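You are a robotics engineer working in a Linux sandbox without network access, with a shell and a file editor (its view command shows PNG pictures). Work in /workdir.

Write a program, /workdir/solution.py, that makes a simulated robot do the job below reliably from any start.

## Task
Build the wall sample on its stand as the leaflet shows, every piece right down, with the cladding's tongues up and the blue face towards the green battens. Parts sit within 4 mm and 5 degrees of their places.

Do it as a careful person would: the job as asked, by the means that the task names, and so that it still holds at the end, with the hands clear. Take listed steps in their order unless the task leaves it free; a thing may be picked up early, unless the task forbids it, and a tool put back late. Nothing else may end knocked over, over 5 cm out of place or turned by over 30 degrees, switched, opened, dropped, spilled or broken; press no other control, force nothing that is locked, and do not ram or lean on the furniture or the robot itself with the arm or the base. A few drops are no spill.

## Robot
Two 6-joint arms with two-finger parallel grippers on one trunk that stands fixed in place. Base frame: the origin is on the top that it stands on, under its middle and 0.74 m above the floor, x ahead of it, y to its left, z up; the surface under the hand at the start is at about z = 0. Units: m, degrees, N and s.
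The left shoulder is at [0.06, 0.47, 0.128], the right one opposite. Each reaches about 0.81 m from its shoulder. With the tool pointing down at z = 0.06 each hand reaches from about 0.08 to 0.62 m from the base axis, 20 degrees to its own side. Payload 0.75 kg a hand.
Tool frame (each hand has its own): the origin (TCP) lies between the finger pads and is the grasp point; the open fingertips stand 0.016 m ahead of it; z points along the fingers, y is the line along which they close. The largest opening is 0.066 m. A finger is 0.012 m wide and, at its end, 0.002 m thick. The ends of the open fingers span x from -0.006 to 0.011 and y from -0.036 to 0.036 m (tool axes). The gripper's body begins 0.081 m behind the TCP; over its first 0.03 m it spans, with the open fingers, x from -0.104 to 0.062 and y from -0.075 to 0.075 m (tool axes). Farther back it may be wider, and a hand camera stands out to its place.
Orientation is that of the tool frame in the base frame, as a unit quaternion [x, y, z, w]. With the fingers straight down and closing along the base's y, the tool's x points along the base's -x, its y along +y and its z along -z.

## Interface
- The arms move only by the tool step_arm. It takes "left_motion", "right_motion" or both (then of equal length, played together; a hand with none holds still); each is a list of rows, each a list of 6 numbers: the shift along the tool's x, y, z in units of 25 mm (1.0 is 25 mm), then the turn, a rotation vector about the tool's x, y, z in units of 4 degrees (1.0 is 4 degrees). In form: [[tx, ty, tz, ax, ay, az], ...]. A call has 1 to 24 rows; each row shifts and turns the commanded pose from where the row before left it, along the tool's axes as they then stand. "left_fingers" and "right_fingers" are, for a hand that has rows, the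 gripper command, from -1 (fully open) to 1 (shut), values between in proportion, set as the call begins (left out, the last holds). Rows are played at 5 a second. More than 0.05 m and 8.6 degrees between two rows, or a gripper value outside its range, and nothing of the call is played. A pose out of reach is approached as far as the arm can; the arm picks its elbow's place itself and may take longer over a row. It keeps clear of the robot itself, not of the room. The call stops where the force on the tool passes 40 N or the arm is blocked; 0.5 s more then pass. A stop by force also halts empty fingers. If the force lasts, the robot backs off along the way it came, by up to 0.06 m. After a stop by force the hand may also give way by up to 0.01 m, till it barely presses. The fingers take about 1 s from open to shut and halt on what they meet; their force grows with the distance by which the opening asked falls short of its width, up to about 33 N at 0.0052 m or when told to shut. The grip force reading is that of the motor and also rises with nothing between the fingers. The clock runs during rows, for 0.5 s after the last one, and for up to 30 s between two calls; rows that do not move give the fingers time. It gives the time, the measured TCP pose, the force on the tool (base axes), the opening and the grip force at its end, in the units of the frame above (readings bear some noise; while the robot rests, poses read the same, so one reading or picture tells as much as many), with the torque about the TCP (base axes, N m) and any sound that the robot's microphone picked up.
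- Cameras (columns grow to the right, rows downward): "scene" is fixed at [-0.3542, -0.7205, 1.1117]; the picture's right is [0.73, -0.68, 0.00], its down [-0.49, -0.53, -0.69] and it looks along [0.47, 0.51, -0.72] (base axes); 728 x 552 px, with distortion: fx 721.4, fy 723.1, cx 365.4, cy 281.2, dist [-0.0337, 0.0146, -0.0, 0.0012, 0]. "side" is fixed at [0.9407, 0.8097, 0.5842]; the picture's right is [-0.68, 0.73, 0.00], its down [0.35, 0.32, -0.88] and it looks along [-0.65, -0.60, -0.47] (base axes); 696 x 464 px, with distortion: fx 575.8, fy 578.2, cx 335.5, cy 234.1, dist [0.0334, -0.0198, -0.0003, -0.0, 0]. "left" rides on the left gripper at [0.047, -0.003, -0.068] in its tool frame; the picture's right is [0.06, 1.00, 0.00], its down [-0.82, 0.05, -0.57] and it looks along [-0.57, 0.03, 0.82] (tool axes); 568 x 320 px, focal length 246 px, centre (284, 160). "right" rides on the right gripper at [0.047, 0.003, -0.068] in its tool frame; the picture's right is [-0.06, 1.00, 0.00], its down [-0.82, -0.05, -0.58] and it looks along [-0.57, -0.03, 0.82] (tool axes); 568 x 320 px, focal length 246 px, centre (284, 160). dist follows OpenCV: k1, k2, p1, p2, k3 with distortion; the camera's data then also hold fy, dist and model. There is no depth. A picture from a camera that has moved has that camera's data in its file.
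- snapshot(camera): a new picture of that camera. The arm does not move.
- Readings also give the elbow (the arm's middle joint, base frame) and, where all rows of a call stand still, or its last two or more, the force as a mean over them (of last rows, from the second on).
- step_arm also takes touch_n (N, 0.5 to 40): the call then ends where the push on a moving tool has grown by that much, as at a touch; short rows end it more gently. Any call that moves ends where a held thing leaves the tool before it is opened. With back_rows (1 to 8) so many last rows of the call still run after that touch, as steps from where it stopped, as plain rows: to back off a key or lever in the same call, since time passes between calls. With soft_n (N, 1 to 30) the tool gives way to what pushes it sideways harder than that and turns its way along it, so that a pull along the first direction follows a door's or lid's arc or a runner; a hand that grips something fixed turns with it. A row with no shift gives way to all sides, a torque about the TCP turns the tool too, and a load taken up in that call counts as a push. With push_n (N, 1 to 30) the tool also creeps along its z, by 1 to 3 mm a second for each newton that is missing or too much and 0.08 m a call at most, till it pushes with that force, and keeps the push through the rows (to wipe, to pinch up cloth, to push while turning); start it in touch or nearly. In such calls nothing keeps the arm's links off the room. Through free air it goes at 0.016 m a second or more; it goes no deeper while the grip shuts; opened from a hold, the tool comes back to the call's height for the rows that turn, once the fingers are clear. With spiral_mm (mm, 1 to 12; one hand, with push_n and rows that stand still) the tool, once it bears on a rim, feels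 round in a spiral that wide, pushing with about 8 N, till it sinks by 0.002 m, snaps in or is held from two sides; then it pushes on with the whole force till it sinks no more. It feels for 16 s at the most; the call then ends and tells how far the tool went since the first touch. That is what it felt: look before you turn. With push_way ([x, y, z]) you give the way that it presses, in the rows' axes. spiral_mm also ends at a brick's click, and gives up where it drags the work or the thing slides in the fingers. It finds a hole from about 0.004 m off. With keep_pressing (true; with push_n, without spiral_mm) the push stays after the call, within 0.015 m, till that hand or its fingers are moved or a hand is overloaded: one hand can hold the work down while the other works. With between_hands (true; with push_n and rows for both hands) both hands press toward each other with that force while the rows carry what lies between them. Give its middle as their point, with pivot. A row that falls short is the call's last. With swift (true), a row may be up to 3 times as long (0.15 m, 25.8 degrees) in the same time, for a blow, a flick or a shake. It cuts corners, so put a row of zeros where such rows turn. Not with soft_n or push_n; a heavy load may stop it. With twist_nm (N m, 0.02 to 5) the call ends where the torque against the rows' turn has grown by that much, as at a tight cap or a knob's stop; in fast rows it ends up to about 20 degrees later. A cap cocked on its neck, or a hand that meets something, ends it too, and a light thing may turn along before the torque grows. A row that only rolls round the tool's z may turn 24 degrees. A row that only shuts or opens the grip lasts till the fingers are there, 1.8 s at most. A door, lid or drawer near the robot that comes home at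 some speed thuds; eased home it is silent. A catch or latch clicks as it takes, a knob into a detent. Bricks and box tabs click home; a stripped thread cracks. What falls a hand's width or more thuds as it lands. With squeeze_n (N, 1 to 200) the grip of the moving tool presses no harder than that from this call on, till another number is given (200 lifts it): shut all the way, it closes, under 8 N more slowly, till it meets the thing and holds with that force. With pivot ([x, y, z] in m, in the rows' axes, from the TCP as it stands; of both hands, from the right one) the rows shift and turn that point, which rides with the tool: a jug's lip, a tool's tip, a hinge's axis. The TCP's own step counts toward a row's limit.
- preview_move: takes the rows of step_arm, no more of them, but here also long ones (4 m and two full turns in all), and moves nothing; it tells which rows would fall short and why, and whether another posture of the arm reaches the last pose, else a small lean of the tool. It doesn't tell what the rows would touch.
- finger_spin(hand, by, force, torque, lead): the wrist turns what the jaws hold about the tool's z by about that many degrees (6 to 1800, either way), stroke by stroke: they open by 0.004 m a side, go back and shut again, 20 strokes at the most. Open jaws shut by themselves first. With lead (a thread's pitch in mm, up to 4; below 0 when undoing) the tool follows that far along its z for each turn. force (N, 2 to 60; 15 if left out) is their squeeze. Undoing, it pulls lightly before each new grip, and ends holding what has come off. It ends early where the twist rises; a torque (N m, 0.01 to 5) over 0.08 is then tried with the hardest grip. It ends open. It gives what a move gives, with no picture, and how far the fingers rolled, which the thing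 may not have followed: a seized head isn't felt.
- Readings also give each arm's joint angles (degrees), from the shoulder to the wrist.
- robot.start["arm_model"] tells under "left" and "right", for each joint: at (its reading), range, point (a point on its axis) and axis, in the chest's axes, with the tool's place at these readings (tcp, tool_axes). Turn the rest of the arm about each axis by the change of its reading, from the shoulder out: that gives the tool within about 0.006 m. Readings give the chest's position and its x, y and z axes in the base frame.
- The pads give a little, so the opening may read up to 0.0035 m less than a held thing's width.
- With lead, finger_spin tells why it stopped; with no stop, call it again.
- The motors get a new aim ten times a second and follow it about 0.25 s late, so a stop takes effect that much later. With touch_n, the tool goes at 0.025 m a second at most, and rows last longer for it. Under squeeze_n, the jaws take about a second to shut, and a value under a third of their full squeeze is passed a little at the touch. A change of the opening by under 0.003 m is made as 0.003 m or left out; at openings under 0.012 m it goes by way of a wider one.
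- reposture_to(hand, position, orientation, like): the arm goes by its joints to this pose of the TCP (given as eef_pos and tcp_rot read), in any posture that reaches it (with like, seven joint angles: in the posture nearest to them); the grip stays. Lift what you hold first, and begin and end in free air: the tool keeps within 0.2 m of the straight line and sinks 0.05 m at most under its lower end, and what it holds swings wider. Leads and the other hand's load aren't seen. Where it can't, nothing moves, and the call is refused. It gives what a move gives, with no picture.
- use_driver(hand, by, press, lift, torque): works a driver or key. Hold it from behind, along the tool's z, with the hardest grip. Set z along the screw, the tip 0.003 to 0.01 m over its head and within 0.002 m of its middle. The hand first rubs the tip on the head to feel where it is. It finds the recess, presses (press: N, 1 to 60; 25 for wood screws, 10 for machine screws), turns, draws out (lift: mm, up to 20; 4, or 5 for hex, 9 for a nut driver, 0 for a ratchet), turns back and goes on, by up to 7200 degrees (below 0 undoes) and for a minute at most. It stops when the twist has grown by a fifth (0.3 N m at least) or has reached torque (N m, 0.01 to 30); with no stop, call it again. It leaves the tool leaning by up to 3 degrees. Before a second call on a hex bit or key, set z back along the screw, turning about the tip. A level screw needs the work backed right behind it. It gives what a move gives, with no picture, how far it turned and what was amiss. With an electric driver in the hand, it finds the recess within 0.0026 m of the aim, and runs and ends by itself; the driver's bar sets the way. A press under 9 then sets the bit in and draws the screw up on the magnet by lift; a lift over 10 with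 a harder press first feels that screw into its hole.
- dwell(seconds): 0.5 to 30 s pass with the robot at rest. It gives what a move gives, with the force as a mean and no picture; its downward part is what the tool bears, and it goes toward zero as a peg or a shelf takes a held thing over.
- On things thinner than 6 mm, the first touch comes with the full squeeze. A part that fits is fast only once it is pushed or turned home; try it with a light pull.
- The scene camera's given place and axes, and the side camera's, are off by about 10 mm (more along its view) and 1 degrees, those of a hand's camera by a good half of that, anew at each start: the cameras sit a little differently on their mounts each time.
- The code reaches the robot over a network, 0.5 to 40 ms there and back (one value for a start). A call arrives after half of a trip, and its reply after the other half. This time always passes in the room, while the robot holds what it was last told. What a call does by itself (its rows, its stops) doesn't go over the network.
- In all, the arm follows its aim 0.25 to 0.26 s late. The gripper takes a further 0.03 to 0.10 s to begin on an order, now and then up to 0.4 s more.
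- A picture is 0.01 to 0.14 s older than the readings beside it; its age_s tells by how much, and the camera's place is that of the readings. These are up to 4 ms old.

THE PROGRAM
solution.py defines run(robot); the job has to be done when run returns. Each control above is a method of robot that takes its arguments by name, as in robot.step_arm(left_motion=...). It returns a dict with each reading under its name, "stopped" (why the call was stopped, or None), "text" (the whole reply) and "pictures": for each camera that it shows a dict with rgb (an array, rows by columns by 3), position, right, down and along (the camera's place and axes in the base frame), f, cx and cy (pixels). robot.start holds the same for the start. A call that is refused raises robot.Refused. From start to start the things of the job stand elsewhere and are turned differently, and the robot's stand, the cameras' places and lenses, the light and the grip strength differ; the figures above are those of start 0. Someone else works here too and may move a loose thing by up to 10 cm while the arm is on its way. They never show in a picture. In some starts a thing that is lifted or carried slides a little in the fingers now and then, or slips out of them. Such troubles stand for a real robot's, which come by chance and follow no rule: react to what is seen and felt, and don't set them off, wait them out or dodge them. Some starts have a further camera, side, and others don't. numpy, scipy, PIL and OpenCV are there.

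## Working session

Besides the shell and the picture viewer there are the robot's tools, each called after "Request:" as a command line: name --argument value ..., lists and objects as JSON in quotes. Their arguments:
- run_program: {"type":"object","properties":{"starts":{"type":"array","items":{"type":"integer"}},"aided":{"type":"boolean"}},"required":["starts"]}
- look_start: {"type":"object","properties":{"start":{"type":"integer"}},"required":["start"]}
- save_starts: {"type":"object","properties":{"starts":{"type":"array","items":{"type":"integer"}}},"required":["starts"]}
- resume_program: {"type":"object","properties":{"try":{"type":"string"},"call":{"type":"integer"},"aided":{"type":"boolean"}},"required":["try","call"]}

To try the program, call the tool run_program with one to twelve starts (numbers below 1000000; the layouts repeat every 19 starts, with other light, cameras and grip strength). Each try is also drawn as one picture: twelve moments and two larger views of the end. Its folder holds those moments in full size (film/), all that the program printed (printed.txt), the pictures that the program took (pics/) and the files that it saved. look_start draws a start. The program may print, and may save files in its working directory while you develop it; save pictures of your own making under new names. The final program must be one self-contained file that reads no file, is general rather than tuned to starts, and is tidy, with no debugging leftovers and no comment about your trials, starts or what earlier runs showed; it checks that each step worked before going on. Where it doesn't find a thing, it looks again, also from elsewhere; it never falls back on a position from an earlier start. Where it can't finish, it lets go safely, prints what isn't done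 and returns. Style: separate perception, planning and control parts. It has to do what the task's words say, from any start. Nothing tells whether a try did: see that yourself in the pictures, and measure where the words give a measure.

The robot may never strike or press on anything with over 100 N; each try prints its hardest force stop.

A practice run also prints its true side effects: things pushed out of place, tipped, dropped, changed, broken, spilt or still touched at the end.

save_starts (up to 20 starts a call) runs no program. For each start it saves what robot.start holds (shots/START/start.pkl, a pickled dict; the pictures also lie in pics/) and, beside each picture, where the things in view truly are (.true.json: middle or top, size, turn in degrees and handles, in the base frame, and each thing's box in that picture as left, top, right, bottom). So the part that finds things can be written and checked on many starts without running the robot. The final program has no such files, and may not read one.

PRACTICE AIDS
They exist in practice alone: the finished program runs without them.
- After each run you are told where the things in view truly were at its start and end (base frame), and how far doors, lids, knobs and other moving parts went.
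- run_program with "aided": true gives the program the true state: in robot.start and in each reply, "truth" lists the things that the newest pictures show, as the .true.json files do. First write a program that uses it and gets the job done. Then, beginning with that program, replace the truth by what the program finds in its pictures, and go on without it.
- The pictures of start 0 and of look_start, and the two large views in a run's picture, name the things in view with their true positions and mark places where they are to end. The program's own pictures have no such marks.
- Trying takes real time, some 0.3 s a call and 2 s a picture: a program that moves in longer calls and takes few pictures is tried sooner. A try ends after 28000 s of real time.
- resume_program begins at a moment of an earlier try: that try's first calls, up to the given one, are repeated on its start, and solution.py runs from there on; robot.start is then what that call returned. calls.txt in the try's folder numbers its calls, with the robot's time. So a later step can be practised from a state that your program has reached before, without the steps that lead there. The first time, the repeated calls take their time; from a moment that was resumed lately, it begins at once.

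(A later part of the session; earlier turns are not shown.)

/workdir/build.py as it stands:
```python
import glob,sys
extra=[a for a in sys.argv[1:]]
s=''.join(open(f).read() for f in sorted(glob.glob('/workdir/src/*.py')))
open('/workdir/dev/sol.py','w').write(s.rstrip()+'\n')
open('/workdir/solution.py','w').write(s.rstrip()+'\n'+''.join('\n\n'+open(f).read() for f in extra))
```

Request:
run_program --starts '[134,135,138,151,156,161]' --aided true

```text
start 134: the program ran to its end; ended at 192 s after 101 calls; force stops 0; side effects: sample plaster is still touched; picture: runs/027_start134/film.png
truly, at the start (base frame, m): sample stand middle [0.208, -0.045, 0.079], turned 87.0 degrees; plasterboard piece middle [0.285, 0.17, 0.066], turned -90.0 degrees; strand board piece middle [0.285, 0.23, 0.085], turned -90.0 degrees; fibre board piece middle [0.285, 0.11, 0.092], turned -90.0 degrees; treated batten middle [0.105, 0.263, 0.019], turned -5.0 degrees; tenoned stud middle [0.388, -0.015, 0.074], turned -126.0 degrees; treated batten middle [0.314, 0.434, 0.079], turned -127.0 degrees; tenoned stud middle [0.448, -0.207, 0.074], turned -57.0 degrees; insulation block middle [0.484, -0.487, 0.06], turned 119.0 degrees; top plate middle [0.331, -0.417, 0.015], turned 171.0 degrees; cladding board middle [0.141, -0.233, 0.023], turned 88.0 degrees; cladding board middle [0.32, -0.229, 0.023], turned -107.0 degrees; cladding board middle [0.215, -0.467, 0.023], turned 177.0 degrees; leaflet middle [0.641, -0.088, 0.133], turned -89.0 degrees
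truly, at the end (base frame, m): sample stand middle [0.219, -0.059, 0.079], turned 95.0 degrees; plasterboard piece middle [0.284, 0.171, 0.149], turned -90.0 degrees; strand board piece middle [0.285, 0.23, 0.085], turned -90.0 degrees; fibre board piece middle [0.285, 0.11, 0.092], turned -90.0 degrees; treated batten middle [0.105, 0.263, 0.019], turned -5.0 degrees; tenoned stud middle [0.388, -0.015, 0.074], turned -126.0 degrees; treated batten middle [0.314, 0.434, 0.079], turned -127.0 degrees; tenoned stud middle [0.448, -0.207, 0.074], turned -57.0 degrees; insulation block middle [0.484, -0.487, 0.06], turned 119.0 degrees; top plate middle [0.331, -0.417, 0.015], turned 171.0 degrees; cladding board middle [0.141, -0.233, 0.023], turned 88.0 degrees; cladding board middle [0.32, -0.229, 0.023], turned -107.0 degrees; cladding board middle [0.215, -0.467, 0.023], turned 177.0 degrees
62 SLIDE from [208.6 -45.1  -0.3  -0.1   0.1  86.7] to [223.4 -59.3  -0.3  -0.1   0.1  96.1] right
83 SLID to [array([219.9, -59.6,  -0. ,  -0.1,  -0. ,  95.5])] [-13.4 -11.3   0.5  -0.1  -0.2   9.1]
101 WATCHDOG
calls 101 real 307 cpu 28 t 192.0 rss 332

start 135: the program ran to its end; ended at 203 s after 101 calls; force stops 0; side effects: none; picture: runs/027_start135/film.png
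truly, at the start (base frame, m): sample stand middle [0.27, 0.135, 0.079], turned 168.0 degrees; plasterboard piece middle [0.285, 0.37, 0.066], turned -90.0 degrees; strand board piece middle [0.285, 0.42, 0.085], turned -90.0 degrees; fibre board piece middle [0.285, 0.31, 0.092], turned -90.0 degrees; treated batten middle [0.181, 0.578, 0.079], turned 36.0 degrees; tenoned stud middle [0.448, 0.066, 0.074], turned 107.0 degrees; treated batten middle [0.299, 0.591, 0.079], turned 32.0 degrees; tenoned stud middle [0.336, -0.264, 0.074], turned 89.0 degrees; insulation block middle [0.466, -0.174, 0.06], turned -141.0 degrees; top plate middle [0.089, -0.284, 0.015], turned 47.0 degrees; cladding board middle [0.199, -0.029, 0.023], turned -102.0 degrees; cladding board middle [0.377, -0.118, 0.023], turned -173.0 degrees; cladding board middle [0.194, -0.143, 0.023], turned -80.0 degrees
truly, at the end (base frame, m): sample stand middle [0.27, 0.135, 0.079], turned 168.0 degrees; plasterboard piece middle [0.285, 0.37, 0.066], turned -90.0 degrees; strand board piece middle [0.285, 0.42, 0.085], turned -90.0 degrees; fibre board piece middle [0.285, 0.31, 0.092], turned -90.0 degrees; treated batten middle [0.181, 0.578, 0.079], turned 36.0 degrees; tenoned stud middle [0.448, 0.066, 0.074], turned 107.0 degrees; treated batten middle [0.299, 0.591, 0.079], turned 32.0 degrees; tenoned stud middle [0.336, -0.264, 0.074], turned 89.0 degrees; insulation block middle [0.466, -0.174, 0.06], turned -141.0 degrees; top plate middle [0.089, -0.284, 0.015], turned 47.0 degrees; cladding board middle [0.199, -0.029, 0.023], turned -102.0 degrees; cladding board middle [0.377, -0.118, 0.023], turned -173.0 degrees; cladding board middle [0.194, -0.143, 0.023], turned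 -80.0 degrees
101 WATCHDOG
calls 101 real 355 cpu 32 t 203.5 rss 331

start 138: the program ran to its end; ended at 186 s after 101 calls; force stops 0; side effects: sample plaster is still touched; picture: runs/027_start138/film.png
truly, at the start (base frame, m): sample stand middle [0.232, 0.126, 0.079], turned -71.0 degrees; plasterboard piece middle [0.285, 0.37, 0.066], turned -90.0 degrees; strand board piece middle [0.285, 0.42, 0.085], turned -90.0 degrees; fibre board piece middle [0.285, 0.31, 0.092], turned -90.0 degrees; treated batten middle [0.32, 0.581, 0.079], turned -38.0 degrees; tenoned stud middle [0.423, 0.157, 0.074], turned 177.0 degrees; treated batten middle [0.505, 0.443, 0.079], turned -16.0 degrees; tenoned stud middle [0.417, -0.023, 0.074], turned 93.0 degrees; insulation block middle [0.516, -0.186, 0.06], turned -86.0 degrees; top plate middle [0.186, -0.285, 0.015], turned -152.0 degrees; cladding board middle [0.225, -0.053, 0.023], turned -90.0 degrees; cladding board middle [0.321, -0.098, 0.023], turned -86.0 degrees; cladding board middle [0.192, -0.143, 0.023], turned -85.0 degrees; leaflet middle [0.612, 0.161, 0.133], turned -104.0 degrees
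truly, at the end (base frame, m): sample stand middle [0.238, 0.107, 0.079], turned -77.0 degrees; plasterboard piece middle [0.283, 0.362, 0.25], turned -90.0 degrees; strand board piece middle [0.285, 0.42, 0.085], turned -90.0 degrees; fibre board piece middle [0.285, 0.31, 0.092], turned -90.0 degrees; treated batten middle [0.32, 0.581, 0.079], turned -38.0 degrees; tenoned stud middle [0.423, 0.157, 0.074], turned 177.0 degrees; treated batten middle [0.505, 0.443, 0.079], turned -16.0 degrees; tenoned stud middle [0.417, -0.023, 0.074], turned 93.0 degrees; insulation block middle [0.516, -0.186, 0.06], turned -86.0 degrees; top plate middle [0.186, -0.285, 0.015], turned -152.0 degrees; cladding board middle [0.225, -0.053, 0.023], turned -90.0 degrees; cladding board middle [0.321, -0.098, 0.023], turned -86.0 degrees; cladding board middle [0.192, -0.143, 0.023], turned -85.0 degrees; leaflet middle [0.612, 0.161, 0.133], turned -104.0 degrees
63 SLIDE from [229.2 124.6   0.2  -0.2   0.1 -71.1] to [230.7 105.6   0.2  -0.2   0.  -82. ] left
84 SLID to [array([234.4, 105.8,   0. ,  -0. ,   0.1, -77.7])] [19.6 -2.4  0.1 -0.5  0.8 -6.4]
101 WATCHDOG
calls 101 real 299 cpu 32 t 185.5 rss 331

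start 151: the program ran to its end; ended at 191 s after 101 calls; force stops 0; side effects: sample plaster is still touched; picture: runs/027_start151/film.png
truly, at the start (base frame, m): sample stand middle [0.214, -0.058, 0.079], turned -7.0 degrees; plasterboard piece middle [0.285, 0.17, 0.066], turned -90.0 degrees; strand board piece middle [0.285, 0.23, 0.085], turned -90.0 degrees; fibre board piece middle [0.285, 0.11, 0.092], turned -90.0 degrees; treated batten middle [0.108, 0.323, 0.079], turned -104.0 degrees; tenoned stud middle [0.255, -0.23, 0.074], turned 90.0 degrees; treated batten middle [0.46, 0.286, 0.079], turned -119.0 degrees; tenoned stud middle [0.235, -0.409, 0.074], turned -176.0 degrees; insulation block middle [0.334, -0.421, 0.06], turned 112.0 degrees; top plate middle [0.23, -0.59, 0.015], turned -29.0 degrees; cladding board middle [0.479, -0.295, 0.023], turned -8.0 degrees; cladding board middle [0.416, -0.005, 0.023], turned 177.0 degrees; cladding board middle [0.357, -0.332, 0.023], turned 78.0 degrees; leaflet middle [0.659, -0.027, 0.133], turned -91.0 degrees
truly, at the end (base frame, m): sample stand middle [0.224, -0.071, 0.079], turned 2.0 degrees; plasterboard piece middle [0.286, 0.171, 0.125], turned -90.0 degrees; strand board piece middle [0.285, 0.23, 0.085], turned -90.0 degrees; fibre board piece middle [0.285, 0.11, 0.092], turned -90.0 degrees; treated batten middle [0.108, 0.323, 0.079], turned -104.0 degrees; tenoned stud middle [0.255, -0.23, 0.074], turned 90.0 degrees; treated batten middle [0.46, 0.286, 0.079], turned -119.0 degrees; tenoned stud middle [0.235, -0.409, 0.074], turned -176.0 degrees; insulation block middle [0.334, -0.421, 0.06], turned 112.0 degrees; top plate middle [0.23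, -0.59, 0.015], turned -29.0 degrees; cladding board middle [0.479, -0.295, 0.023], turned -8.0 degrees; cladding board middle [0.416, -0.005, 0.023], turned 177.0 degrees; cladding board middle [0.357, -0.332, 0.023], turned 78.0 degrees; leaflet middle [0.659, -0.027, 0.133], turned -91.0 degrees
62 SLIDE from [212.1 -57.4  -0.1  -0.   -0.1  -6.6] to [224.3 -70.7  -0.1  -0.   -0.1   2.9] right
83 SLID to [array([220.8, -69.6,  -0.2,  -0. ,   0.1,   2.2])] [ 10.7 -11.1   0.7  -0.5  -0.1   8.8]
101 WATCHDOG
calls 101 real 327 cpu 32 t 191.2 rss 331

start 156: the program ran to its end; ended at 183 s after 101 calls; force stops 0; side effects: sample plaster is still touched; picture: runs/027_start156/film.png
truly, at the start (base frame, m): sample stand middle [0.233, -0.078, 0.079], turned -105.0 degrees; plasterboard piece middle [0.285, 0.17, 0.066], turned -90.0 degrees; strand board piece middle [0.285, 0.23, 0.085], turned -90.0 degrees; fibre board piece middle [0.285, 0.11, 0.092], turned -90.0 degrees; treated batten middle [0.24, 0.295, 0.085], turned -90.0 degrees; tenoned stud middle [0.492, -0.184, 0.074], turned -62.0 degrees; treated batten middle [0.508, 0.227, 0.079], turned 56.0 degrees; tenoned stud middle [0.507, -0.349, 0.074], turned -66.0 degrees; insulation block middle [0.124, -0.274, 0.06], turned -116.0 degrees; top plate middle [0.219, -0.528, 0.015], turned -10.0 degrees; cladding board middle [0.349, -0.279, 0.023], turned -82.0 degrees; cladding board middle [0.348, -0.456, 0.023], turned -16.0 degrees; cladding board middle [0.322, -0.338, 0.023], turned -92.0 degrees; leaflet middle [0.662, -0.063, 0.133], turned -91.0 degrees
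truly, at the end (base frame, m): sample stand middle [0.218, -0.068, 0.079], turned -99.0 degrees; plasterboard piece middle [0.285, 0.169, 0.144], turned -90.0 degrees; strand board piece middle [0.285, 0.23, 0.085], turned -90.0 degrees; fibre board piece middle [0.285, 0.11, 0.092], turned -90.0 degrees; treated batten middle [0.24, 0.295, 0.085], turned -90.0 degrees; tenoned stud middle [0.492, -0.184, 0.074], turned -62.0 degrees; treated batten middle [0.508, 0.227, 0.079], turned 56.0 degrees; tenoned stud middle [0.507, -0.349, 0.074], turned -66.0 degrees; insulation block middle [0.124, -0.274, 0.06], turned -116.0 degrees; top plate middle [0.219, -0.528, 0.015], turned -10.0 degrees; cladding board middle [0.349, -0.279, 0.023], turned -82.0 degrees; cladding board middle [0.348, -0.456, 0.023], turned -16.0 degrees; cladding board middle [0.322, -0.338, 0.023], turned -92.0 degrees
62 SLIDE from [ 233.7  -77.6   -0.3    0.4   -0.1 -105.1] to [217.5 -67.5  -0.3   0.3  -0.2 -95. ] right
82 SLID to [array([217.7, -68.3,  -0.1,   0. ,   0.1, -99.3])] [ -4.5 -18.6   1.   -0.1  -0.5   6. ]
101 WATCHDOG
calls 101 real 315 cpu 29 t 182.7 rss 332

start 161: the program ran to its end; ended at 183 s after 101 calls; force stops 0; side effects: sample plaster is still touched; picture: runs/027_start161/film.png
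truly, at the start (base frame, m): sample stand middle [0.253, 0.017, 0.079], turned -81.0 degrees; plasterboard piece middle [0.285, 0.27, 0.066], turned -90.0 degrees; strand board piece middle [0.285, 0.33, 0.085], turned -90.0 degrees; fibre board piece middle [0.285, 0.21, 0.092], turned -90.0 degrees; treated batten middle [0.301, 0.528, 0.079], turned -13.0 degrees; tenoned stud middle [0.491, 0.044, 0.074], turned 16.0 degrees; treated batten middle [0.51, 0.223, 0.079], turned -79.0 degrees; tenoned stud middle [0.143, -0.295, 0.074], turned 121.0 degrees; insulation block middle [0.359, -0.45, 0.06], turned -32.0 degrees; top plate middle [0.445, -0.196, 0.015], turned -66.0 degrees; cladding board middle [0.249, -0.16, 0.023], turned -104.0 degrees; cladding board middle [0.435, -0.316, 0.023], turned 81.0 degrees; cladding board middle [0.213, -0.488, 0.023], turned -14.0 degrees; leaflet middle [0.662, 0.029, 0.133], turned -90.0 degrees
truly, at the end (base frame, m): sample stand middle [0.261, 0.021, 0.079], turned -76.0 degrees; plasterboard piece middle [0.283, 0.272, 0.135], turned -90.0 degrees; strand board piece middle [0.285, 0.33, 0.085], turned -90.0 degrees; fibre board piece middle [0.285, 0.21, 0.092], turned -90.0 degrees; treated batten middle [0.301, 0.528, 0.079], turned -13.0 degrees; tenoned stud middle [0.491, 0.044, 0.074], turned 16.0 degrees; treated batten middle [0.51, 0.223, 0.079], turned -79.0 degrees; tenoned stud middle [0.143, -0.295, 0.074], turned 121.0 degrees; insulation block middle [0.359, -0.45, 0.06], turned -32.0 degrees; top plate middle [0.445, -0.196, 0.015], turned -66.0 degrees; cladding board middle [0.249, -0.16, 0.023], turned -104.0 degrees; cladding board middle [0.435, -0.316, 0.023], turned 81.0 degrees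; cladding board middle [0.213, -0.488, 0.023], turned -14.0 degrees
62 SLIDE from [255.6  16.2  -0.3   0.2  -0.3 -81. ] to [271.9  24.1  -0.2   0.2  -0.3 -70.9] left
85 SLID to [array([262.4,  20.1,  -0.1,  -0. ,   0. , -75.9])] [-2.   7.3  0.5  0.   0.1  4.9]
101 WATCHDOG
calls 101 real 317 cpu 30 t 182.8 rss 332
```

```bash
cd /workdir && python3 build.py && python3 tmp/unused.py; grep -H -E "left the tool|slipped" runs/0*/printed.txt | cut -c1-170; ls -d runs/0*_start* | wc -l
```

```text
once: ['run']
attrs never read: set()
runs/016_start12/printed.txt:803 Trying the top plate again: the right arm stopped: stopped in row 11 (right hand): the held thing left the tool; the commanded pose is no
runs/016_start4/printed.txt:543 Trying the fibre board again: the right arm stopped: stopped in row 5 (right hand): the held thing left the tool; the commanded pose is no
runs/018_start21/printed.txt:317 Trying the cladding board again: the left arm stopped: stopped in row 5 (left hand): the held thing left the tool; the commanded pose is 
runs/018_start27/printed.txt:309 Trying the cladding board again: the left arm stopped: stopped in row 9 (left hand): the held thing left the tool; the commanded pose is 
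runs/018_start27/printed.txt:384 Trying the cladding board again: the left arm stopped: stopped in row 6 (left hand): the held thing left the tool; the commanded pose is 
runs/018_start36/printed.txt:831 Freeing the left hand again: the left arm stopped: stopped in row 17 (left hand): the held thing left the tool; the commanded pose is now
runs/018_start37/printed.txt:111 Trying the plasterboard again: the left arm stopped: stopped in row 7 (left hand): the held thing left the tool; the commanded pose is no
runs/019_start20/printed.txt:106 Trying the plasterboard again: the left arm stopped: stopped in row 10 (left hand): the held thing left the tool; the commanded pose is n
runs/020_start48/printed.txt:286 Trying the cladding board again: the right arm stopped: stopped in row 6 (right hand): the held thing left the tool; the commanded pose i
runs/022_start60/printed.txt:493 Trying the batten again: the left arm stopped: stopped in row 5 (left hand): the held thing left the tool; the commanded pose is now the 
runs/022_start71/printed.txt:1014 Trying the cladding board again: the left arm stopped: stopped in row 7 (left hand): the held thing left the tool; the commanded pose is
runs/023_start81/printed.txt:422 Trying the batten again: the left arm stopped: stopped in row 6 (left hand): the held thing left the tool; the commanded pose is now the 
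runs/023_start81/printed.txt:504 Trying the batten again: the left arm stopped: stopped in row 6 (left hand): the held thing left the tool; the commanded pose is now the 
runs/025_start113/printed.txt:Trying the stud again: the right arm stopped: stopped in row 5 (right hand): the held thing left the tool; the commanded pose is now the mea
runs/025_start129/printed.txt:Trying the cladding board again: the right arm stopped: stopped in row 5 (right hand): the held thing left the tool; the commanded pose is n
runs/026_start136/printed.txt:473 Trying the batten again: the left arm stopped: stopped in row 10 (left hand): the held thing left the tool; the commanded pose is now th
runs/026_start136/printed.txt:514 Trying the batten again: the left arm stopped: stopped in row 8 (left hand): the held thing left the tool; the commanded pose is now the
runs/026_start136/printed.txt:974 Trying the top plate again: the right arm stopped: stopped in row 7 (right hand): the held thing left the tool; the commanded pose is no
134
```

```bash
cd /workdir && grep -n -B6 -A6 "STOPPED" runs/026_start136/trace.txt | cut -c1-230
```

```text
657- 469 1206  follow -> lT n1 e[-0.6  0.8  2.1] dq[ 1 -6  3  0  0  4] F[3 0 5]
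658- 470 1207   see l batten n73 q 0.85/0.85 d [ 0.   0.1 -0.1  0.   0.   0. ] err[ 1.1  0.7 -0.1] yaw4.9 tilt 79.0/79
659- 471 1208  fingers -> 0.0 reads 37.1 force 32.1
660- 471 1208  grip -> slid [-1.2  0.   0.1  0.  -0.2 -0. ]
661- 471 1208  back_off 
662- 472 1210   follow -> lT n1 e[-0.1  0.2  1.1] dq[ 1 -2 -1 -2  1  5] F[-1  2 -7]
663: 473 1214   STOPPED stopped in row 10 (left hand): the held thing left the tool; the commanded pose is now the measured one [([0.3279, 0.4093, 0.16], 0.0, [1.5, -0.7, 0.5])]  position: [0.0001, 0.0, 0.1281]
664-chest axes: [[1.0, 0.0, 0.0], [0.0, 1.0, 0.0], [0.0, 0.0, 1.0]]
665-stopped in row 10 (left hand): the held thing left the tool; the commanded pose is now the measured one
666- 473 1214   follow raised Setback('the left arm stopped: stopped in row 10 (left hand): the held thing left the tool; the commanded pose is now the measured one')
667- 473 1214   back_off raised Setback('the left arm stopped: stopped in row 10 (left hand): the held thing left the tool; the commanded pose is now the measured one')
668- 473 1214  take raised Setback('the left arm stopped: stopped in row 10 (left hand): the held thing left the tool; the commanded pose is now the measured one')
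669- 473 1214 PRINT Trying the batten again: the left arm stopped: stopped in row 10 (left hand): the held thing left the tool; the commanded pose is now the measured one.
--
716- 510 1326  follow -> lT n1 e[-0.6  0.7 -0.1] dq[ 1  1  0 -1  1 -1] F[-4  4  2]
717- 511 1327   see l batten n59 q 0.82/0.83 d [ 0.1  0.   0.3  0.  -0.1  0.1] err[ 0.2  0.1 -0.1] yaw2.7 tilt 77.6/78
718- 512 1329  fingers -> 0.0 reads 37.1 force 32.1
719- 512 1329  grip -> slid [-0.2  0.  -0.2  0.  -0.2  0. ]
720- 512 1329  back_off 
721- 513 1332   follow -> lT n1 e[-0.2 -0.3 -1.1] dq[ 0  0  1 -1 -4 -1] F[ 3  0 -7]
722: 514 1335   STOPPED stopped in row 8 (left hand): the held thing left the tool; the commanded pose is now the measured one [([0.3377, 0.4424, 0.1176], 0.0, [-2.6, 2.1, 0.2])] t position: [0.0001, 0.0, 0.1281]
723-chest axes: [[1.0, 0.0, 0.0], [0.0, 1.0, 0.0], [0.0, 0.0, 1.0]]
724-stopped in row 8 (left hand): the held thing left the tool; the commanded pose is now the measured one
725- 514 1335   follow raised Setback('the left arm stopped: stopped in row 8 (left hand): the held thing left the tool; the commanded pose is now the measured one')
726- 514 1335   back_off raised Setback('the left arm stopped: stopped in row 8 (left hand): the held thing left the tool; the commanded pose is now the measured one')
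727- 514 1335  take raised Setback('the left arm stopped: stopped in row 8 (left hand): the held thing left the tool; the commanded pose is now the measured one')
728- 514 1335 PRINT Trying the batten again: the left arm stopped: stopped in row 8 (left hand): the held thing left the tool; the commanded pose is now the measured one.
--
1409- 970 2457  grip -> slid [ 0.3  0.  -0.4  0.  -0.1 -0. ]
1410- 970 2457  back_off 
1411- 971 2459   follow -> rT n1 e[-0.5 -1.4 -1.7] dq[ 0  3  1 -3  0  5] F[ 0  1 -7]
1412- 972 2462   follow -> r  n2 e[-1.5 -1.4 -0.7] dq[-1 -1  2  2  2 -5] F[-2  0 -7]
1413- 973 2463   see r top pl n69 q 0.71/0.71 d [ 0.5 -0.1 -0.2  0.1  0.  -0.1] err[-0.2  0.1  1.3] yaw0.0 tilt 0.4/0
1414- 973 2463 set_down 
1415: 974 2469  STOPPED stopped in row 7 (right hand): the held thing left the tool; the commanded pose is now the measured one [([0.2896, -0.3049, 0.1044], 0.0, [0.4, 0.1, -1.7])]  position: [0.0001, 0.0, 0.1281]
1416-chest axes: [[1.0, 0.0, 0.0], [0.0, 1.0, 0.0], [0.0, 0.0, 1.0]]
1417-stopped in row 7 (right hand): the held thing left the tool; the commanded pose is now the measured one
1418- 974 2469  follow raised Setback('the right arm stopped: stopped in row 7 (right hand): the held thing left the tool; the commanded pose is now the measured one')
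1419- 974 2469  set_down raised Setback('the right arm stopped: stopped in row 7 (right hand): the held thing left the tool; the commanded pose is now the measured one')
1420- 974 2469 PRINT Trying the top plate again: the right arm stopped: stopped in row 7 (right hand): the held thing left the tool; the commanded pose is now the measured one.
1421- 974 2469 recover 
```

```bash
cd /workdir && cat src/10_geometry.py src/20_things.py
```

```text
"""Builds the wall sample on its stand, using both arms and their hand cameras.

The file has five parts:
  models      poses, boxes, the shapes of the things and the arms' kinematics
  perception  finds the things by colour, then tracks their edges and calibrates the arms on them
  planning    grasps, regrasps on the table, viewpoints and collision-free routes
  control     moves the soft joints to where they are wanted
  job         the leaflet's steps, each one checked before the next
Lengths are in metres and angles in radians; tables of dimensions are in millimetres and degrees.
"""
from contextlib import suppress
from copy import copy
from dataclasses import dataclass, replace
from functools import cache

import cv2
import numpy as np
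from scipy.ndimage import maximum_filter
from scipy.spatial.transform import Rotation

MM = 1e-3
DEG = np.pi / 180
X, Y, Z = 0, 1, 2


# ======================================================================================
# Models
# ======================================================================================

def shift(offset):
    """Poses that only translate; like turn(), it takes whole arrays."""
    offset = np.asarray(offset, float)
    pose = np.tile(np.eye(4), offset.shape[:-1] + (1, 1))
    pose[..., :3, 3] = offset
    return pose


def turn(axis, angle):
    angle = np.asarray(angle, float)
    i, j = (axis + 1) % 3, (axis + 2) % 3
    pose = np.tile(np.eye(4), angle.shape + (1, 1))
    pose[..., i, i] = pose[..., j, j] = np.cos(angle)
    pose[..., j, i] = np.sin(angle)
    pose[..., i, j] = -np.sin(angle)
    return pose


def raised(height):
    return shift(np.multiply.outer(height, [0, 0, 1]))


def inverse(pose):
    result = np.zeros_like(pose)
    result[..., :3, :3] = pose[..., :3, :3].swapaxes(-1, -2)
    result[..., :3, 3:] = -result[..., :3, :3] @ pose[..., :3, 3:]
    result[..., 3, 3] = 1
    return result


def transform(pose, points):
    return points @ pose[..., :3, :3].swapaxes(-1, -2) + pose[..., None, :3, 3]


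def pose_of(vector):
    """The pose of six numbers: a translation, then a rotation vector."""
    pose = shift(vector[:3])
    pose[:3, :3] = cv2.Rodrigues(np.array(vector[3:], float))[0]
    return pose


def vector_of(pose):
    return np.r_[pose[:3, 3], Rotation.from_matrix(pose[:3, :3]).as_rotvec()]


def steps(start, goal, stride):
    """Poses that lead straight to the goal, no farther apart than the stride (a turn counts at 0.12 m from the origin)."""
    motion = vector_of(inverse(start) @ goal)
    count = int(max(norm(motion[:3]), 0.12 * norm(motion[3:])) / stride) + 1
    return start @ np.array([pose_of(motion * (step + 1) / count) for step in range(count)])


def adjoint(pose):
    """Turns a small motion in the axes of pose into a twist about the base origin."""
    rotation = pose[:3, :3]
    return np.block([[rotation, np.cross(pose[:3, 3], rotation.T).T], [np.zeros((3, 3)), rotation]])


def norm(vectors):
    return np.linalg.norm(vectors, axis=-1)


def spread(mm, degrees):
    """Standard deviations of a pose, along and about its three axes."""
    return np.r_[np.broadcast_to(mm, 3) * MM, np.broadcast_to(degrees, 3) * DEG]




@dataclass
class Boxes:
    """Oriented boxes: poses (..., n, 4, 4) of their middles and half sizes (n, 3)."""
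    poses: np.ndarray
    halves: np.ndarray

    @staticmethod
    def of(*limits):
        """From rows of (x0, x1, y0, y1, z0, z1) in millimetres."""
        limits = np.reshape(limits, (-1, 3, 2)) * MM
        return Boxes(shift(limits.mean(2)), np.abs(limits[..., 1] - limits[..., 0]) / 2)

    @staticmethod
    def join(groups):
        return Boxes(np.concatenate([g.poses for g in groups], -3), np.concatenate([g.halves for g in groups]))

    def __getitem__(self, which):
        return Boxes(self.poses[..., which, :, :], self.halves[which])

    def at(self, pose):
        return Boxes(pose[..., None, :, :] @ self.poses, self.halves)

    def grown(self, margin):
        return Boxes(self.poses, self.halves + margin)

    def corners(self):
        return transform(self.poses, CORNERS * self.halves[:, None])

    def bottom(self):
        depth = (np.abs(self.poses[..., 2, :3]) * self.halves).sum(-1)
        return (self.poses[..., 2, 3] - depth).min(-1)

    def top(self):
        return self.corners()[..., 2].max((-1, -2))

    def edges(self):
        pairs = [(a, b) for a in range(8) for b in range(a) if bin(a ^ b).count("1") == 1]
        return self.corners()[:, pairs].reshape(-1, 2, 3)

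    def local(self, points):
        """Coordinates (3, boxes, points) of points in the axes of each box."""
        to_local = inverse(self.poses).swapaxes(0, 1)[:3]
        return to_local[..., :3] @ points.T + to_local[..., 3:]

    def distance(self, points):
        """Signed distance of each point from the nearest box, taken along that box's axes."""
        return (np.abs(self.local(points)) - self.halves.T[..., None]).max(0).min(0)

    def hide(self, eye, points):
        """Which points the boxes hide from the eye."""
        start = self.local(points)
        ray = self.local(eye[None]) - start + 1e-12
        middle, reach = -start / ray, self.halves.T[..., None] / np.abs(ray)
        enter, leave = (middle - reach).max(0), (middle + reach).min(0)
        return ((leave > np.maximum(enter, 0)) & (enter < 1)).any(0)

    def gap(self, others, enough=0.06):
        """Least separation from the other boxes (negative in overlap), for each leading index."""
        mine = self.poses.reshape(-1, len(self.halves), 4, 4)
        outside = np.maximum(np.abs(others.local(mine[..., :3, 3].reshape(-1, 3))) - others.halves.T[..., None], 0)
        rough = np.square(outside).sum(0).reshape(len(others.halves), len(mine), len(self.halves))
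        other, case, box = np.nonzero(rough < (norm(self.halves) + enough) ** 2)
        gaps = separation(inverse(others.poses)[other] @ mine[case, box], others.halves[other], self.halves[box])
        least = np.full(len(mine), enough)
        np.minimum.at(least, case, gaps)
        return least.reshape(self.poses.shape[:-3])


def separation(poses, half_a, half_b):
    """Separating-axis distance between boxes at the origin and boxes at poses."""
    rotation, offset = poses[:, :3, :3], poses[:, :3, 3]
    size = np.abs(rotation)
    face_a = np.abs(offset) - half_a - (size * half_b[:, None]).sum(2)
    face_b = np.abs((rotation * offset[..., None]).sum(1)) - half_b - (size * half_a[..., None]).sum(1)
    i, j = [1, 2, 0], [2, 0, 1]
    across = (np.abs(offset[:, j, None] * rotation[:, i] - offset[:, i, None] * rotation[:, j])
              - half_a[:, i, None] * size[:, j] - half_a[:, j, None] * size[:, i]
              - half_b[:, None, i] * size[:, :, j] - half_b[:, None, j] * size[:, :, i])
    across = (across - 1e-6) / np.sqrt(np.maximum(1 - size ** 2, 1e-12))
    return np.maximum(np.maximum(face_a, face_b).max(1), across.max((1, 2)))


# ---- The arms ------------------------------------------------------------------------

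HANDS = ("left", "right")
ELBOW = np.array([0.06, 0, 0.3])
FOREARM, WRIST_TO_TCP = 0.3, 0.2
FULL_OPENING = 0.066
JOINT_RANGE = np.array([[-62, 76], [-85, 68], [22, 156], [-150, 150], [15, 121], [-166, 166]]) * DEG
FOLD, MOST_FOLD = np.array([0, 0, 1, 0, 0.19, 0]), 160.5 * DEG  # elbow and wrist together bring the hand to the shoulder

ARM_FOOT = Boxes.of((-100, 100, -100, 100, -128, -104), (-210, -60, -60, 60, -128, -70), (-70, 70, -70, 70, -104, 35))
UPPER_ARM = Boxes.of((-28, 28, -45, 45, 40, 270), (-28, 90, -45, 45, 270, 330))
LOWER_ARM = Boxes.of((-32, 32, -38, 38, -25, 262))
PALM = Boxes.of((-25, 25, -75, 75, -100, -72), (25, 62, -11, 11, -92, -69), (-110, -25, -27, 27, -138, -88),
                (-35, 35, -35, 35, -230, -100))
FINGER = ((-7, 10, 4.5, 6, 16), (-10, 11, 7.5, -2, 6), (-14, 14, 11, -10, -2), (-18, 18, 15, -21, -10),
          (-22, 22, 19, -32, -21), (-25, 25, 22, -50, -32), (-29, 29, 26, -72, -50))
MAST = Boxes.of((-55, 48, -48, 48, 0, 90), (-120, 25, -30, 30, 90, 330), (-260, -25, -90, 90, 330, 900))


def finger_boxes(opening):
    half = opening / 2 / MM
    return Boxes.of(*[(x0, x1, side * half, side * (half + thick), z0, z1)
                      for x0, x1, thick, z0, z1 in FINGER for side in (-1, 1)])


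def hand_boxes(opening):
    return Boxes.join([finger_boxes(opening), PALM])


def link_frames(shoulder, q):
    """Frames after each joint, the last one moved on to the TCP, for joint angles (..., 6)."""
    waist = shift(shoulder) @ turn(Z, q[..., 0])
    upper = waist @ turn(Y, q[..., 1])
    elbow = upper @ shift(ELBOW) @ turn(Y, q[..., 2])
    lower = elbow @ turn(Z, q[..., 3])
    wrist = lower @ raised(FOREARM) @ turn(Y, q[..., 4])
    return waist, upper, elbow, lower, wrist, wrist @ turn(Z, q[..., 5]) @ raised(WRIST_TO_TCP)


def wrist_reach(elbow):
    """The wrist's distance from the shoulder at this elbow angle."""
    return np.hypot(ELBOW[X] + FOREARM * np.sin(elbow), ELBOW[Z] + FOREARM * np.cos(elbow))


def joint_angles(shoulder, tool):
    """Inverse kinematics, elbow up; a pose out of reach gives an elbow outside JOINT_RANGE."""
    wrist = tool[..., :3, 3] - WRIST_TO_TCP * tool[..., :3, 2] - shoulder
    upper, crook = norm(ELBOW), np.arctan2(ELBOW[0], ELBOW[2])
    bend = np.arccos(np.clip((norm(wrist) ** 2 - upper ** 2 - FOREARM ** 2) / (2 * upper * FOREARM), -1, 1))
    lean = (np.arctan2(norm(wrist[..., :2]), wrist[..., 2])
            - np.arctan2(FOREARM * np.sin(bend), upper + FOREARM * np.cos(bend)))
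    waist = np.arctan2(wrist[..., 1], wrist[..., 0])
    rest = turn(Y, -lean - bend) @ turn(Z, -waist) @ tool
    return np.stack([waist, lean - crook, bend + crook, np.arctan2(rest[..., 1, 2], rest[..., 0, 2]),
                     np.arccos(np.clip(rest[..., 2, 2], -1, 1)), np.arctan2(rest[..., 2, 1], -rest[..., 2, 0])], -1)


def backed_off(tools, distances):
    """Tool poses (..., distances, 4, 4) moved as nearly upward as the plane of the pads allows."""
    closing = tools[..., :3, 1]
    up = [0, 0, 1] - closing * closing[..., 2:]
    return shift((up / np.maximum(norm(up)[..., None], 0.1))[..., None, :] * np.c_[distances]) @ tools[..., None, :, :]


def mirrored(hand, q):
    """The posture of this hand that mirrors a posture of the right one."""
    return q * [-1, 1, 1, -1, 1, -1] if hand == "left" else q


def read_pose(reply, hand):
    pose = shift(reply[f"{hand}_eef_pos"])
    pose[:3, :3] = Rotation.from_quat(reply[f"{hand}_tcp_rot"]).as_matrix()
    return pose


def camera_pose(picture):
    pose = shift(picture["position"])
    pose[:3, :3] = Rotation.from_matrix(np.c_[picture["right"], picture["down"], picture["along"]]).as_matrix()
    return pose


# ---- The things ----------------------------------------------------------------------
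# Each kind is drawn upright, with the origin in the middle of its underside.

TABLE, DARK, WHITE, PINE, CEDAR, WOOL, GREEN, BROWN, BLUE = range(9)

HALF_TURN = turn(Z, np.pi)
UPRIGHT = np.eye(4)
ON_FACE = [turn(Y, np.pi / 2), turn(Y, -np.pi / 2)]
ON_SIDE = [turn(X, np.pi / 2), turn(X, -np.pi / 2)]
UPSIDE_DOWN = turn(X, np.pi)


def outline(x0, x1, y0, y1, z):
    ring = np.array([(x0, y0, z), (x1, y0, z), (x1, y1, z), (x0, y1, z)]) * MM
    return np.stack([ring, np.roll(ring, 1, 0)], 1)


def prism(half_profile, half_length):
    """The edges of a bar along y, from one half of its (x, z) profile."""
    profile = np.r_[half_profile, np.multiply(half_profile, [-1, 1])[::-1]]
    near, far = (np.insert(profile, Y, y, 1) * MM for y in (-half_length, half_length))
    return np.concatenate([np.stack(pair, 1) for pair in ((near, far), (near, np.roll(near, 1, 0)), (far, np.roll(far, 1, 0)))])


def bevelled(x, y, z0, z1, bevel, *plain):
    """The edges of a block that is chamfered round both ends and of further plain ones, and boxes that lie inside them."""
    rings = [outline(inset - x / 2, x / 2 - inset, inset - y / 2, y / 2 - inset, height)
             for inset, height in ((bevel, z0), (0, z0 + bevel), (0, z1 - bevel), (bevel, z1))]
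    posts = [np.stack([lower[:, 0], upper[:, 0]], 1) for lower, upper in zip(rings, rings[1:])]
    core = [block(x - 2 * inset, y - 2 * inset, z0 + bevel - inset, z1 - bevel + inset) for inset in (0, bevel / 2, bevel)]
    return dict(marks=[*rings, *posts, *[Boxes.of(box).edges() for box in plain]], core=Boxes.of(*core, *plain))


class Kind:
    """The shape of a thing, with what the cameras and the fingers can use of it.

    colours  one for each box
    marks    outlines of slots and holes
    rests    the ways it can lie on the table
    grips    (closing axis, width, points between the pads)
    twins    the turns about its middle that leave it as it was
    bulk     further boxes that take up room but have no edges to go by
    core     for a chamfered thing, boxes that lie inside it; its marks are then all of its edges
    """

    def __init__(self, name, boxes, colours, marks=(), rests=(UPRIGHT,), grips=(), twins=(UPRIGHT, HALF_TURN), bulk=(), core=None):
        self.name, self.boxes, self.colours, self.grips = name, boxes, np.array(colours), grips
        self.solid = Boxes.join([boxes, Boxes.of(*bulk)])
        self.height, self.volume = boxes.top(), 8 * boxes.halves.prod(1).sum()
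        self.middle = boxes.poses[0, :3, 3] * [0, 0, 1]
        self.twins = [shift(self.middle) @ twin @ shift(-self.middle) for twin in twins]
        self.rests = [self.laid(rest) for rest in rests]
        self.core = core or boxes
        edges = np.concatenate(marks if core else [boxes.edges(), *marks])
        self.edges = edges[np.unique(np.c_[edges.sum(1), np.abs(edges[:, 0] - edges[:, 1])].round(5),
                                     axis=0, return_index=True)[1]]
        spots = np.array([np.roll([side, a, b], axis) for axis in (X, Y, Z) for side in (-1, 1)
                          for a in (-0.6, 0, 0.6) for b in (-0.6, 0, 0.6)])
        self.skin = transform(boxes.poses, spots * (boxes.halves[:, None] + 0.5 * MM)).reshape(-1, 3)
        self.skin_colours = np.repeat(colours, len(spots))

    def laid(self, rotation):
        """The pose with this rotation that rests on z = 0 with its middle over the origin."""
        pose = rotation @ shift(-self.middle)
        return raised(-self.solid.at(pose).bottom()) @ pose

    def same(self, a, b):
        return any(np.allclose(a @ twin, b, atol=1e-4) for twin in self.twins)

    def centre(self, pose):
        return transform(pose, self.middle[None])[..., 0, :]

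    def footing(self, pose):
        """A level frame under the thing's middle, at the height of its lowest corner."""
        return shift([*self.centre(pose)[:2], self.boxes.at(pose).bottom()])

    def lookalikes(self, pose):
        """Poses that could be taken for this one: rolled over, turned end for end or slid along its length."""
        length = self.boxes.halves[0].argmax()
        ups = np.array([(rest @ twin)[2, :3] for rest in self.rests for twin in self.twins])
        moves = [turn(length, np.pi / 2), turn(length, -np.pi / 2), turn(length, np.pi), turn(np.abs(pose[2, :3]).argmax(), np.pi),
                 shift(np.eye(3)[length] * 0.015), shift(np.eye(3)[length] * -0.015)]
        found = [pose]
        for other in pose @ shift(self.middle) @ moves @ shift(-self.middle):
            other = raised(self.boxes.at(pose).bottom() - self.boxes.at(other).bottom()) @ other
            if (ups @ other[2, :3]).max() > 0.7 and not any(self.same(other, earlier) for earlier in found):
                found.append(other)
        return found[1:]

    def leanings(self, pose):
        """Poses of a sheet on edge that has tipped one way or the other, as far as the rack lets it."""
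        corners = self.boxes.at(pose).corners().reshape(-1, 3)
        foot = shift(corners[np.argsort(corners[:, Z])[:len(corners) // 2]].mean(0))
        hinge = np.r_[0, 0, 0, np.cross([0, 0, 1], pose[:3, X])]
        return [foot @ pose_of(angle * hinge) @ inverse(foot) @ pose for angle in (-RACK_LEAN, RACK_LEAN)]

    def propped(self, pose):
        """Poses of a lying thing with one end or both on something low."""
        across = np.cross([0, 0, 1], pose[:3, self.boxes.halves[0].argmax()])
        for angle, lift in ((12, 0), (-12, 0), (25, 0), (-25, 0), (0, 30)) if norm(across) > 0.9 else ((0, 20),):
            tipped = shift(self.centre(pose)) @ pose_of(np.r_[0, 0, 0, across * angle * DEG]) @ shift(-self.centre(pose)) @ pose
            yield raised(lift * MM - self.boxes.at(tipped).bottom()) @ tipped

    def levelled(self, pose):
        """The nearest pose in which the thing lies flat on the table, and the angle by which it differs."""
        up = pose[2, :3]
        axis = np.sign(up) * (np.arange(3) == np.abs(up).argmax())
        angle = np.arccos(min(axis @ up, 1))
        rotation = shift(-pose[:3, 3]) @ pose @ pose_of(np.r_[0, 0, 0, np.cross(axis, up) / np.sinc(angle / np.pi)])
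        return shift(self.centre(pose) * [1, 1, 0]) @ self.laid(rotation), angle


def block(x, y, z0, z1):
    return -x / 2, x / 2, -y / 2, y / 2, z0, z1


def sheet_grips(thickness, height):
    return [(X, thickness, [(0, y, height - depth) for y in (0, -18, 18) for depth in (22, 14, 7)])]


ALL_TWINS = (UPRIGHT, HALF_TURN, UPSIDE_DOWN, HALF_TURN @ UPSIDE_DOWN)
SHEET_RESTS = (UPRIGHT, ON_SIDE[0], ON_FACE[0])

PLASTER = Kind("plasterboard", Boxes.of(block(12.5, 152, 0, 120)), [WHITE], rests=SHEET_RESTS,
               grips=sheet_grips(12.5, 120), twins=ALL_TWINS)
STRAND = Kind("strand board", Boxes.of(block(15, 152, 0, 157)), [PINE], rests=SHEET_RESTS,
              grips=sheet_grips(15, 157), twins=ALL_TWINS)
FIBRE = Kind("fibre board", Boxes.of((-11, 0, -76, 76, 0, 172), (0, 11, -76, 76, 0, 172)), [BROWN, BLUE],
             rests=(UPRIGHT, ON_SIDE[0], *ON_FACE), grips=sheet_grips(22, 172), twins=(UPRIGHT, UPSIDE_DOWN))
CLADDING = Kind("cladding board", Boxes.of(block(19, 152, 0, 40), block(6, 152, 40, 46)), [CEDAR, CEDAR],
                marks=[prism([(3.5, 6.5), (3.5, 0), (8.3, 0), (9.5, 1.2), (9.5, 38.3), (7.5, 40.3), (3, 40.3), (3, 45), (1.8, 46)], 76)],
                core=Boxes.of(block(19, 152, 1.2, 38.3), block(15, 152, 0, 40.3), block(6, 152, 40, 45), block(3.6, 152, 45, 46)),
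                rests=(UPRIGHT, ON_FACE[0], ON_SIDE[0]),
                grips=[(X, 19, [(0, y, z) for y in (0, -20, 20, -32, 32, -48, 48, -65, 65) for z in (24, 33)]),
                       (Z, 46, [(x, y, 23) for x in (-10, 10, -14, 14) for y in (0, -40, 40)])])
BATTEN = Kind("batten", Boxes.of(block(25, 38, 0, 158)), [GREEN], rests=(UPRIGHT, ON_FACE[0], ON_SIDE[0]),
              grips=[(Y, 38, [(x, 0, z) for z in (140, 148, 154, 110) for x in (0, -6, 6)]),
                     (X, 25, [(0, y, z) for z in (140, 148, 154, 110) for y in (0, -9, 9)])],
              twins=ALL_TWINS, **bevelled(25, 38, 0, 158, 1.2))
INSULATION = Kind("insulation block", Boxes.of(block(58, 60.5, 0, 119.5)), [WOOL], rests=(UPRIGHT, ON_FACE[0], ON_SIDE[0]),
                  grips=[(axis, width, [(0, 0, z) for z in (108, 85)]) for axis, width in ((X, 58), (Y, 60.5))],
                  twins=ALL_TWINS, **bevelled(58, 60.5, 0, 119.5, 3))
STUD = Kind("stud", Boxes.of(block(58, 45, 0, 120), block(30, 16, 120, 146)), [PINE, PINE],
            rests=(UPRIGHT, ON_FACE[0], ON_SIDE[0]),
            grips=[(Y, 16, [(0, 0, 139), (0, 0, 142)]), (X, 30, [(0, 0, 139), (0, 0, 142)]),
                   (Y, 45, [(0, 0, 105), (0, 0, 80)]), (X, 58, [(0, 0, 105), (0, 0, 80)])],
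            **bevelled(30, 16, 110, 148, 3, block(58, 45, 0, 120)))
PLATE = Kind("top plate", Boxes.of(block(58, 152, 0, 30)), [PINE],
             marks=[outline(-16, 16, 44.5 * s, 62 * s, z) for s in (-1, 1) for z in (0, 30)],
             rests=(UPRIGHT, ON_FACE[0], ON_SIDE[0]),
             grips=[(X, 58, [(0, y, z) for z in (21, 28) for y in (0, -20, 20, -45, 45)]), (Z, 30, [(0, y, 15) for y in (0, -30, 30)])],
             twins=ALL_TWINS)

STAND = Kind("stand",
             Boxes.of(block(230, 200, 0, 33.7), (-53, 5, -76, 76, 33.7, 64),
                      *[(-39, -9, 45.5 * s, 61.5 * s, 64, 80) for s in (-1, 1)],
                      *[(61.4, 87.1, 66.3 * s, 79.5 * s, 33.7, 158) for s in (-1, 1)]),
             [PINE] * 6,
             marks=[outline(x0, x1, -76.6, 76.6, 33.7) for x0, x1 in ((-90.3, -76), (-72.3, -56.5), (8.5, 31.5))]
             + [outline(34.8, 60.5, 25.1 * s, 64.2 * s, 33.7) for s in (-1, 1)],
             grips=[(X, 58, [(-24, 0, 55), (-24, 0, 59)])], twins=(UPRIGHT,))
RACK = Kind("rack", Boxes.of(block(250, 190, 0, 24)), [DARK])
RACK_FLOOR, RACK_LEAN = 6 * MM, 7.5 * DEG
RACK_SLOTS = [side @ shift([x * MM, 0, RACK_FLOOR]) for side in (UPRIGHT, HALF_TURN) for x in (95, 35, -25)]
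RACK_POCKETS = [shift([x * MM, y * MM, RACK_FLOOR]) @ turn(Z, yaw) for x in (-90, 90) for y in (-45, 45) for yaw in (0, np.pi / 2)]
LEAFLET = Kind("leaflet", Boxes.of((-210, 210, 0, 4, 2, 299)).at(shift([0, -0.094, 0]) @ turn(X, -27 * DEG)), [WHITE],
               twins=(UPRIGHT,), bulk=[(-208, 208, z / 2 - 86, 97 - z / 6, z - 30, z) for z in range(30, 241, 30)])
FIXTURES, SHEETS = (STAND, LEAFLET, RACK), (FIBRE, STRAND, PLASTER)
```

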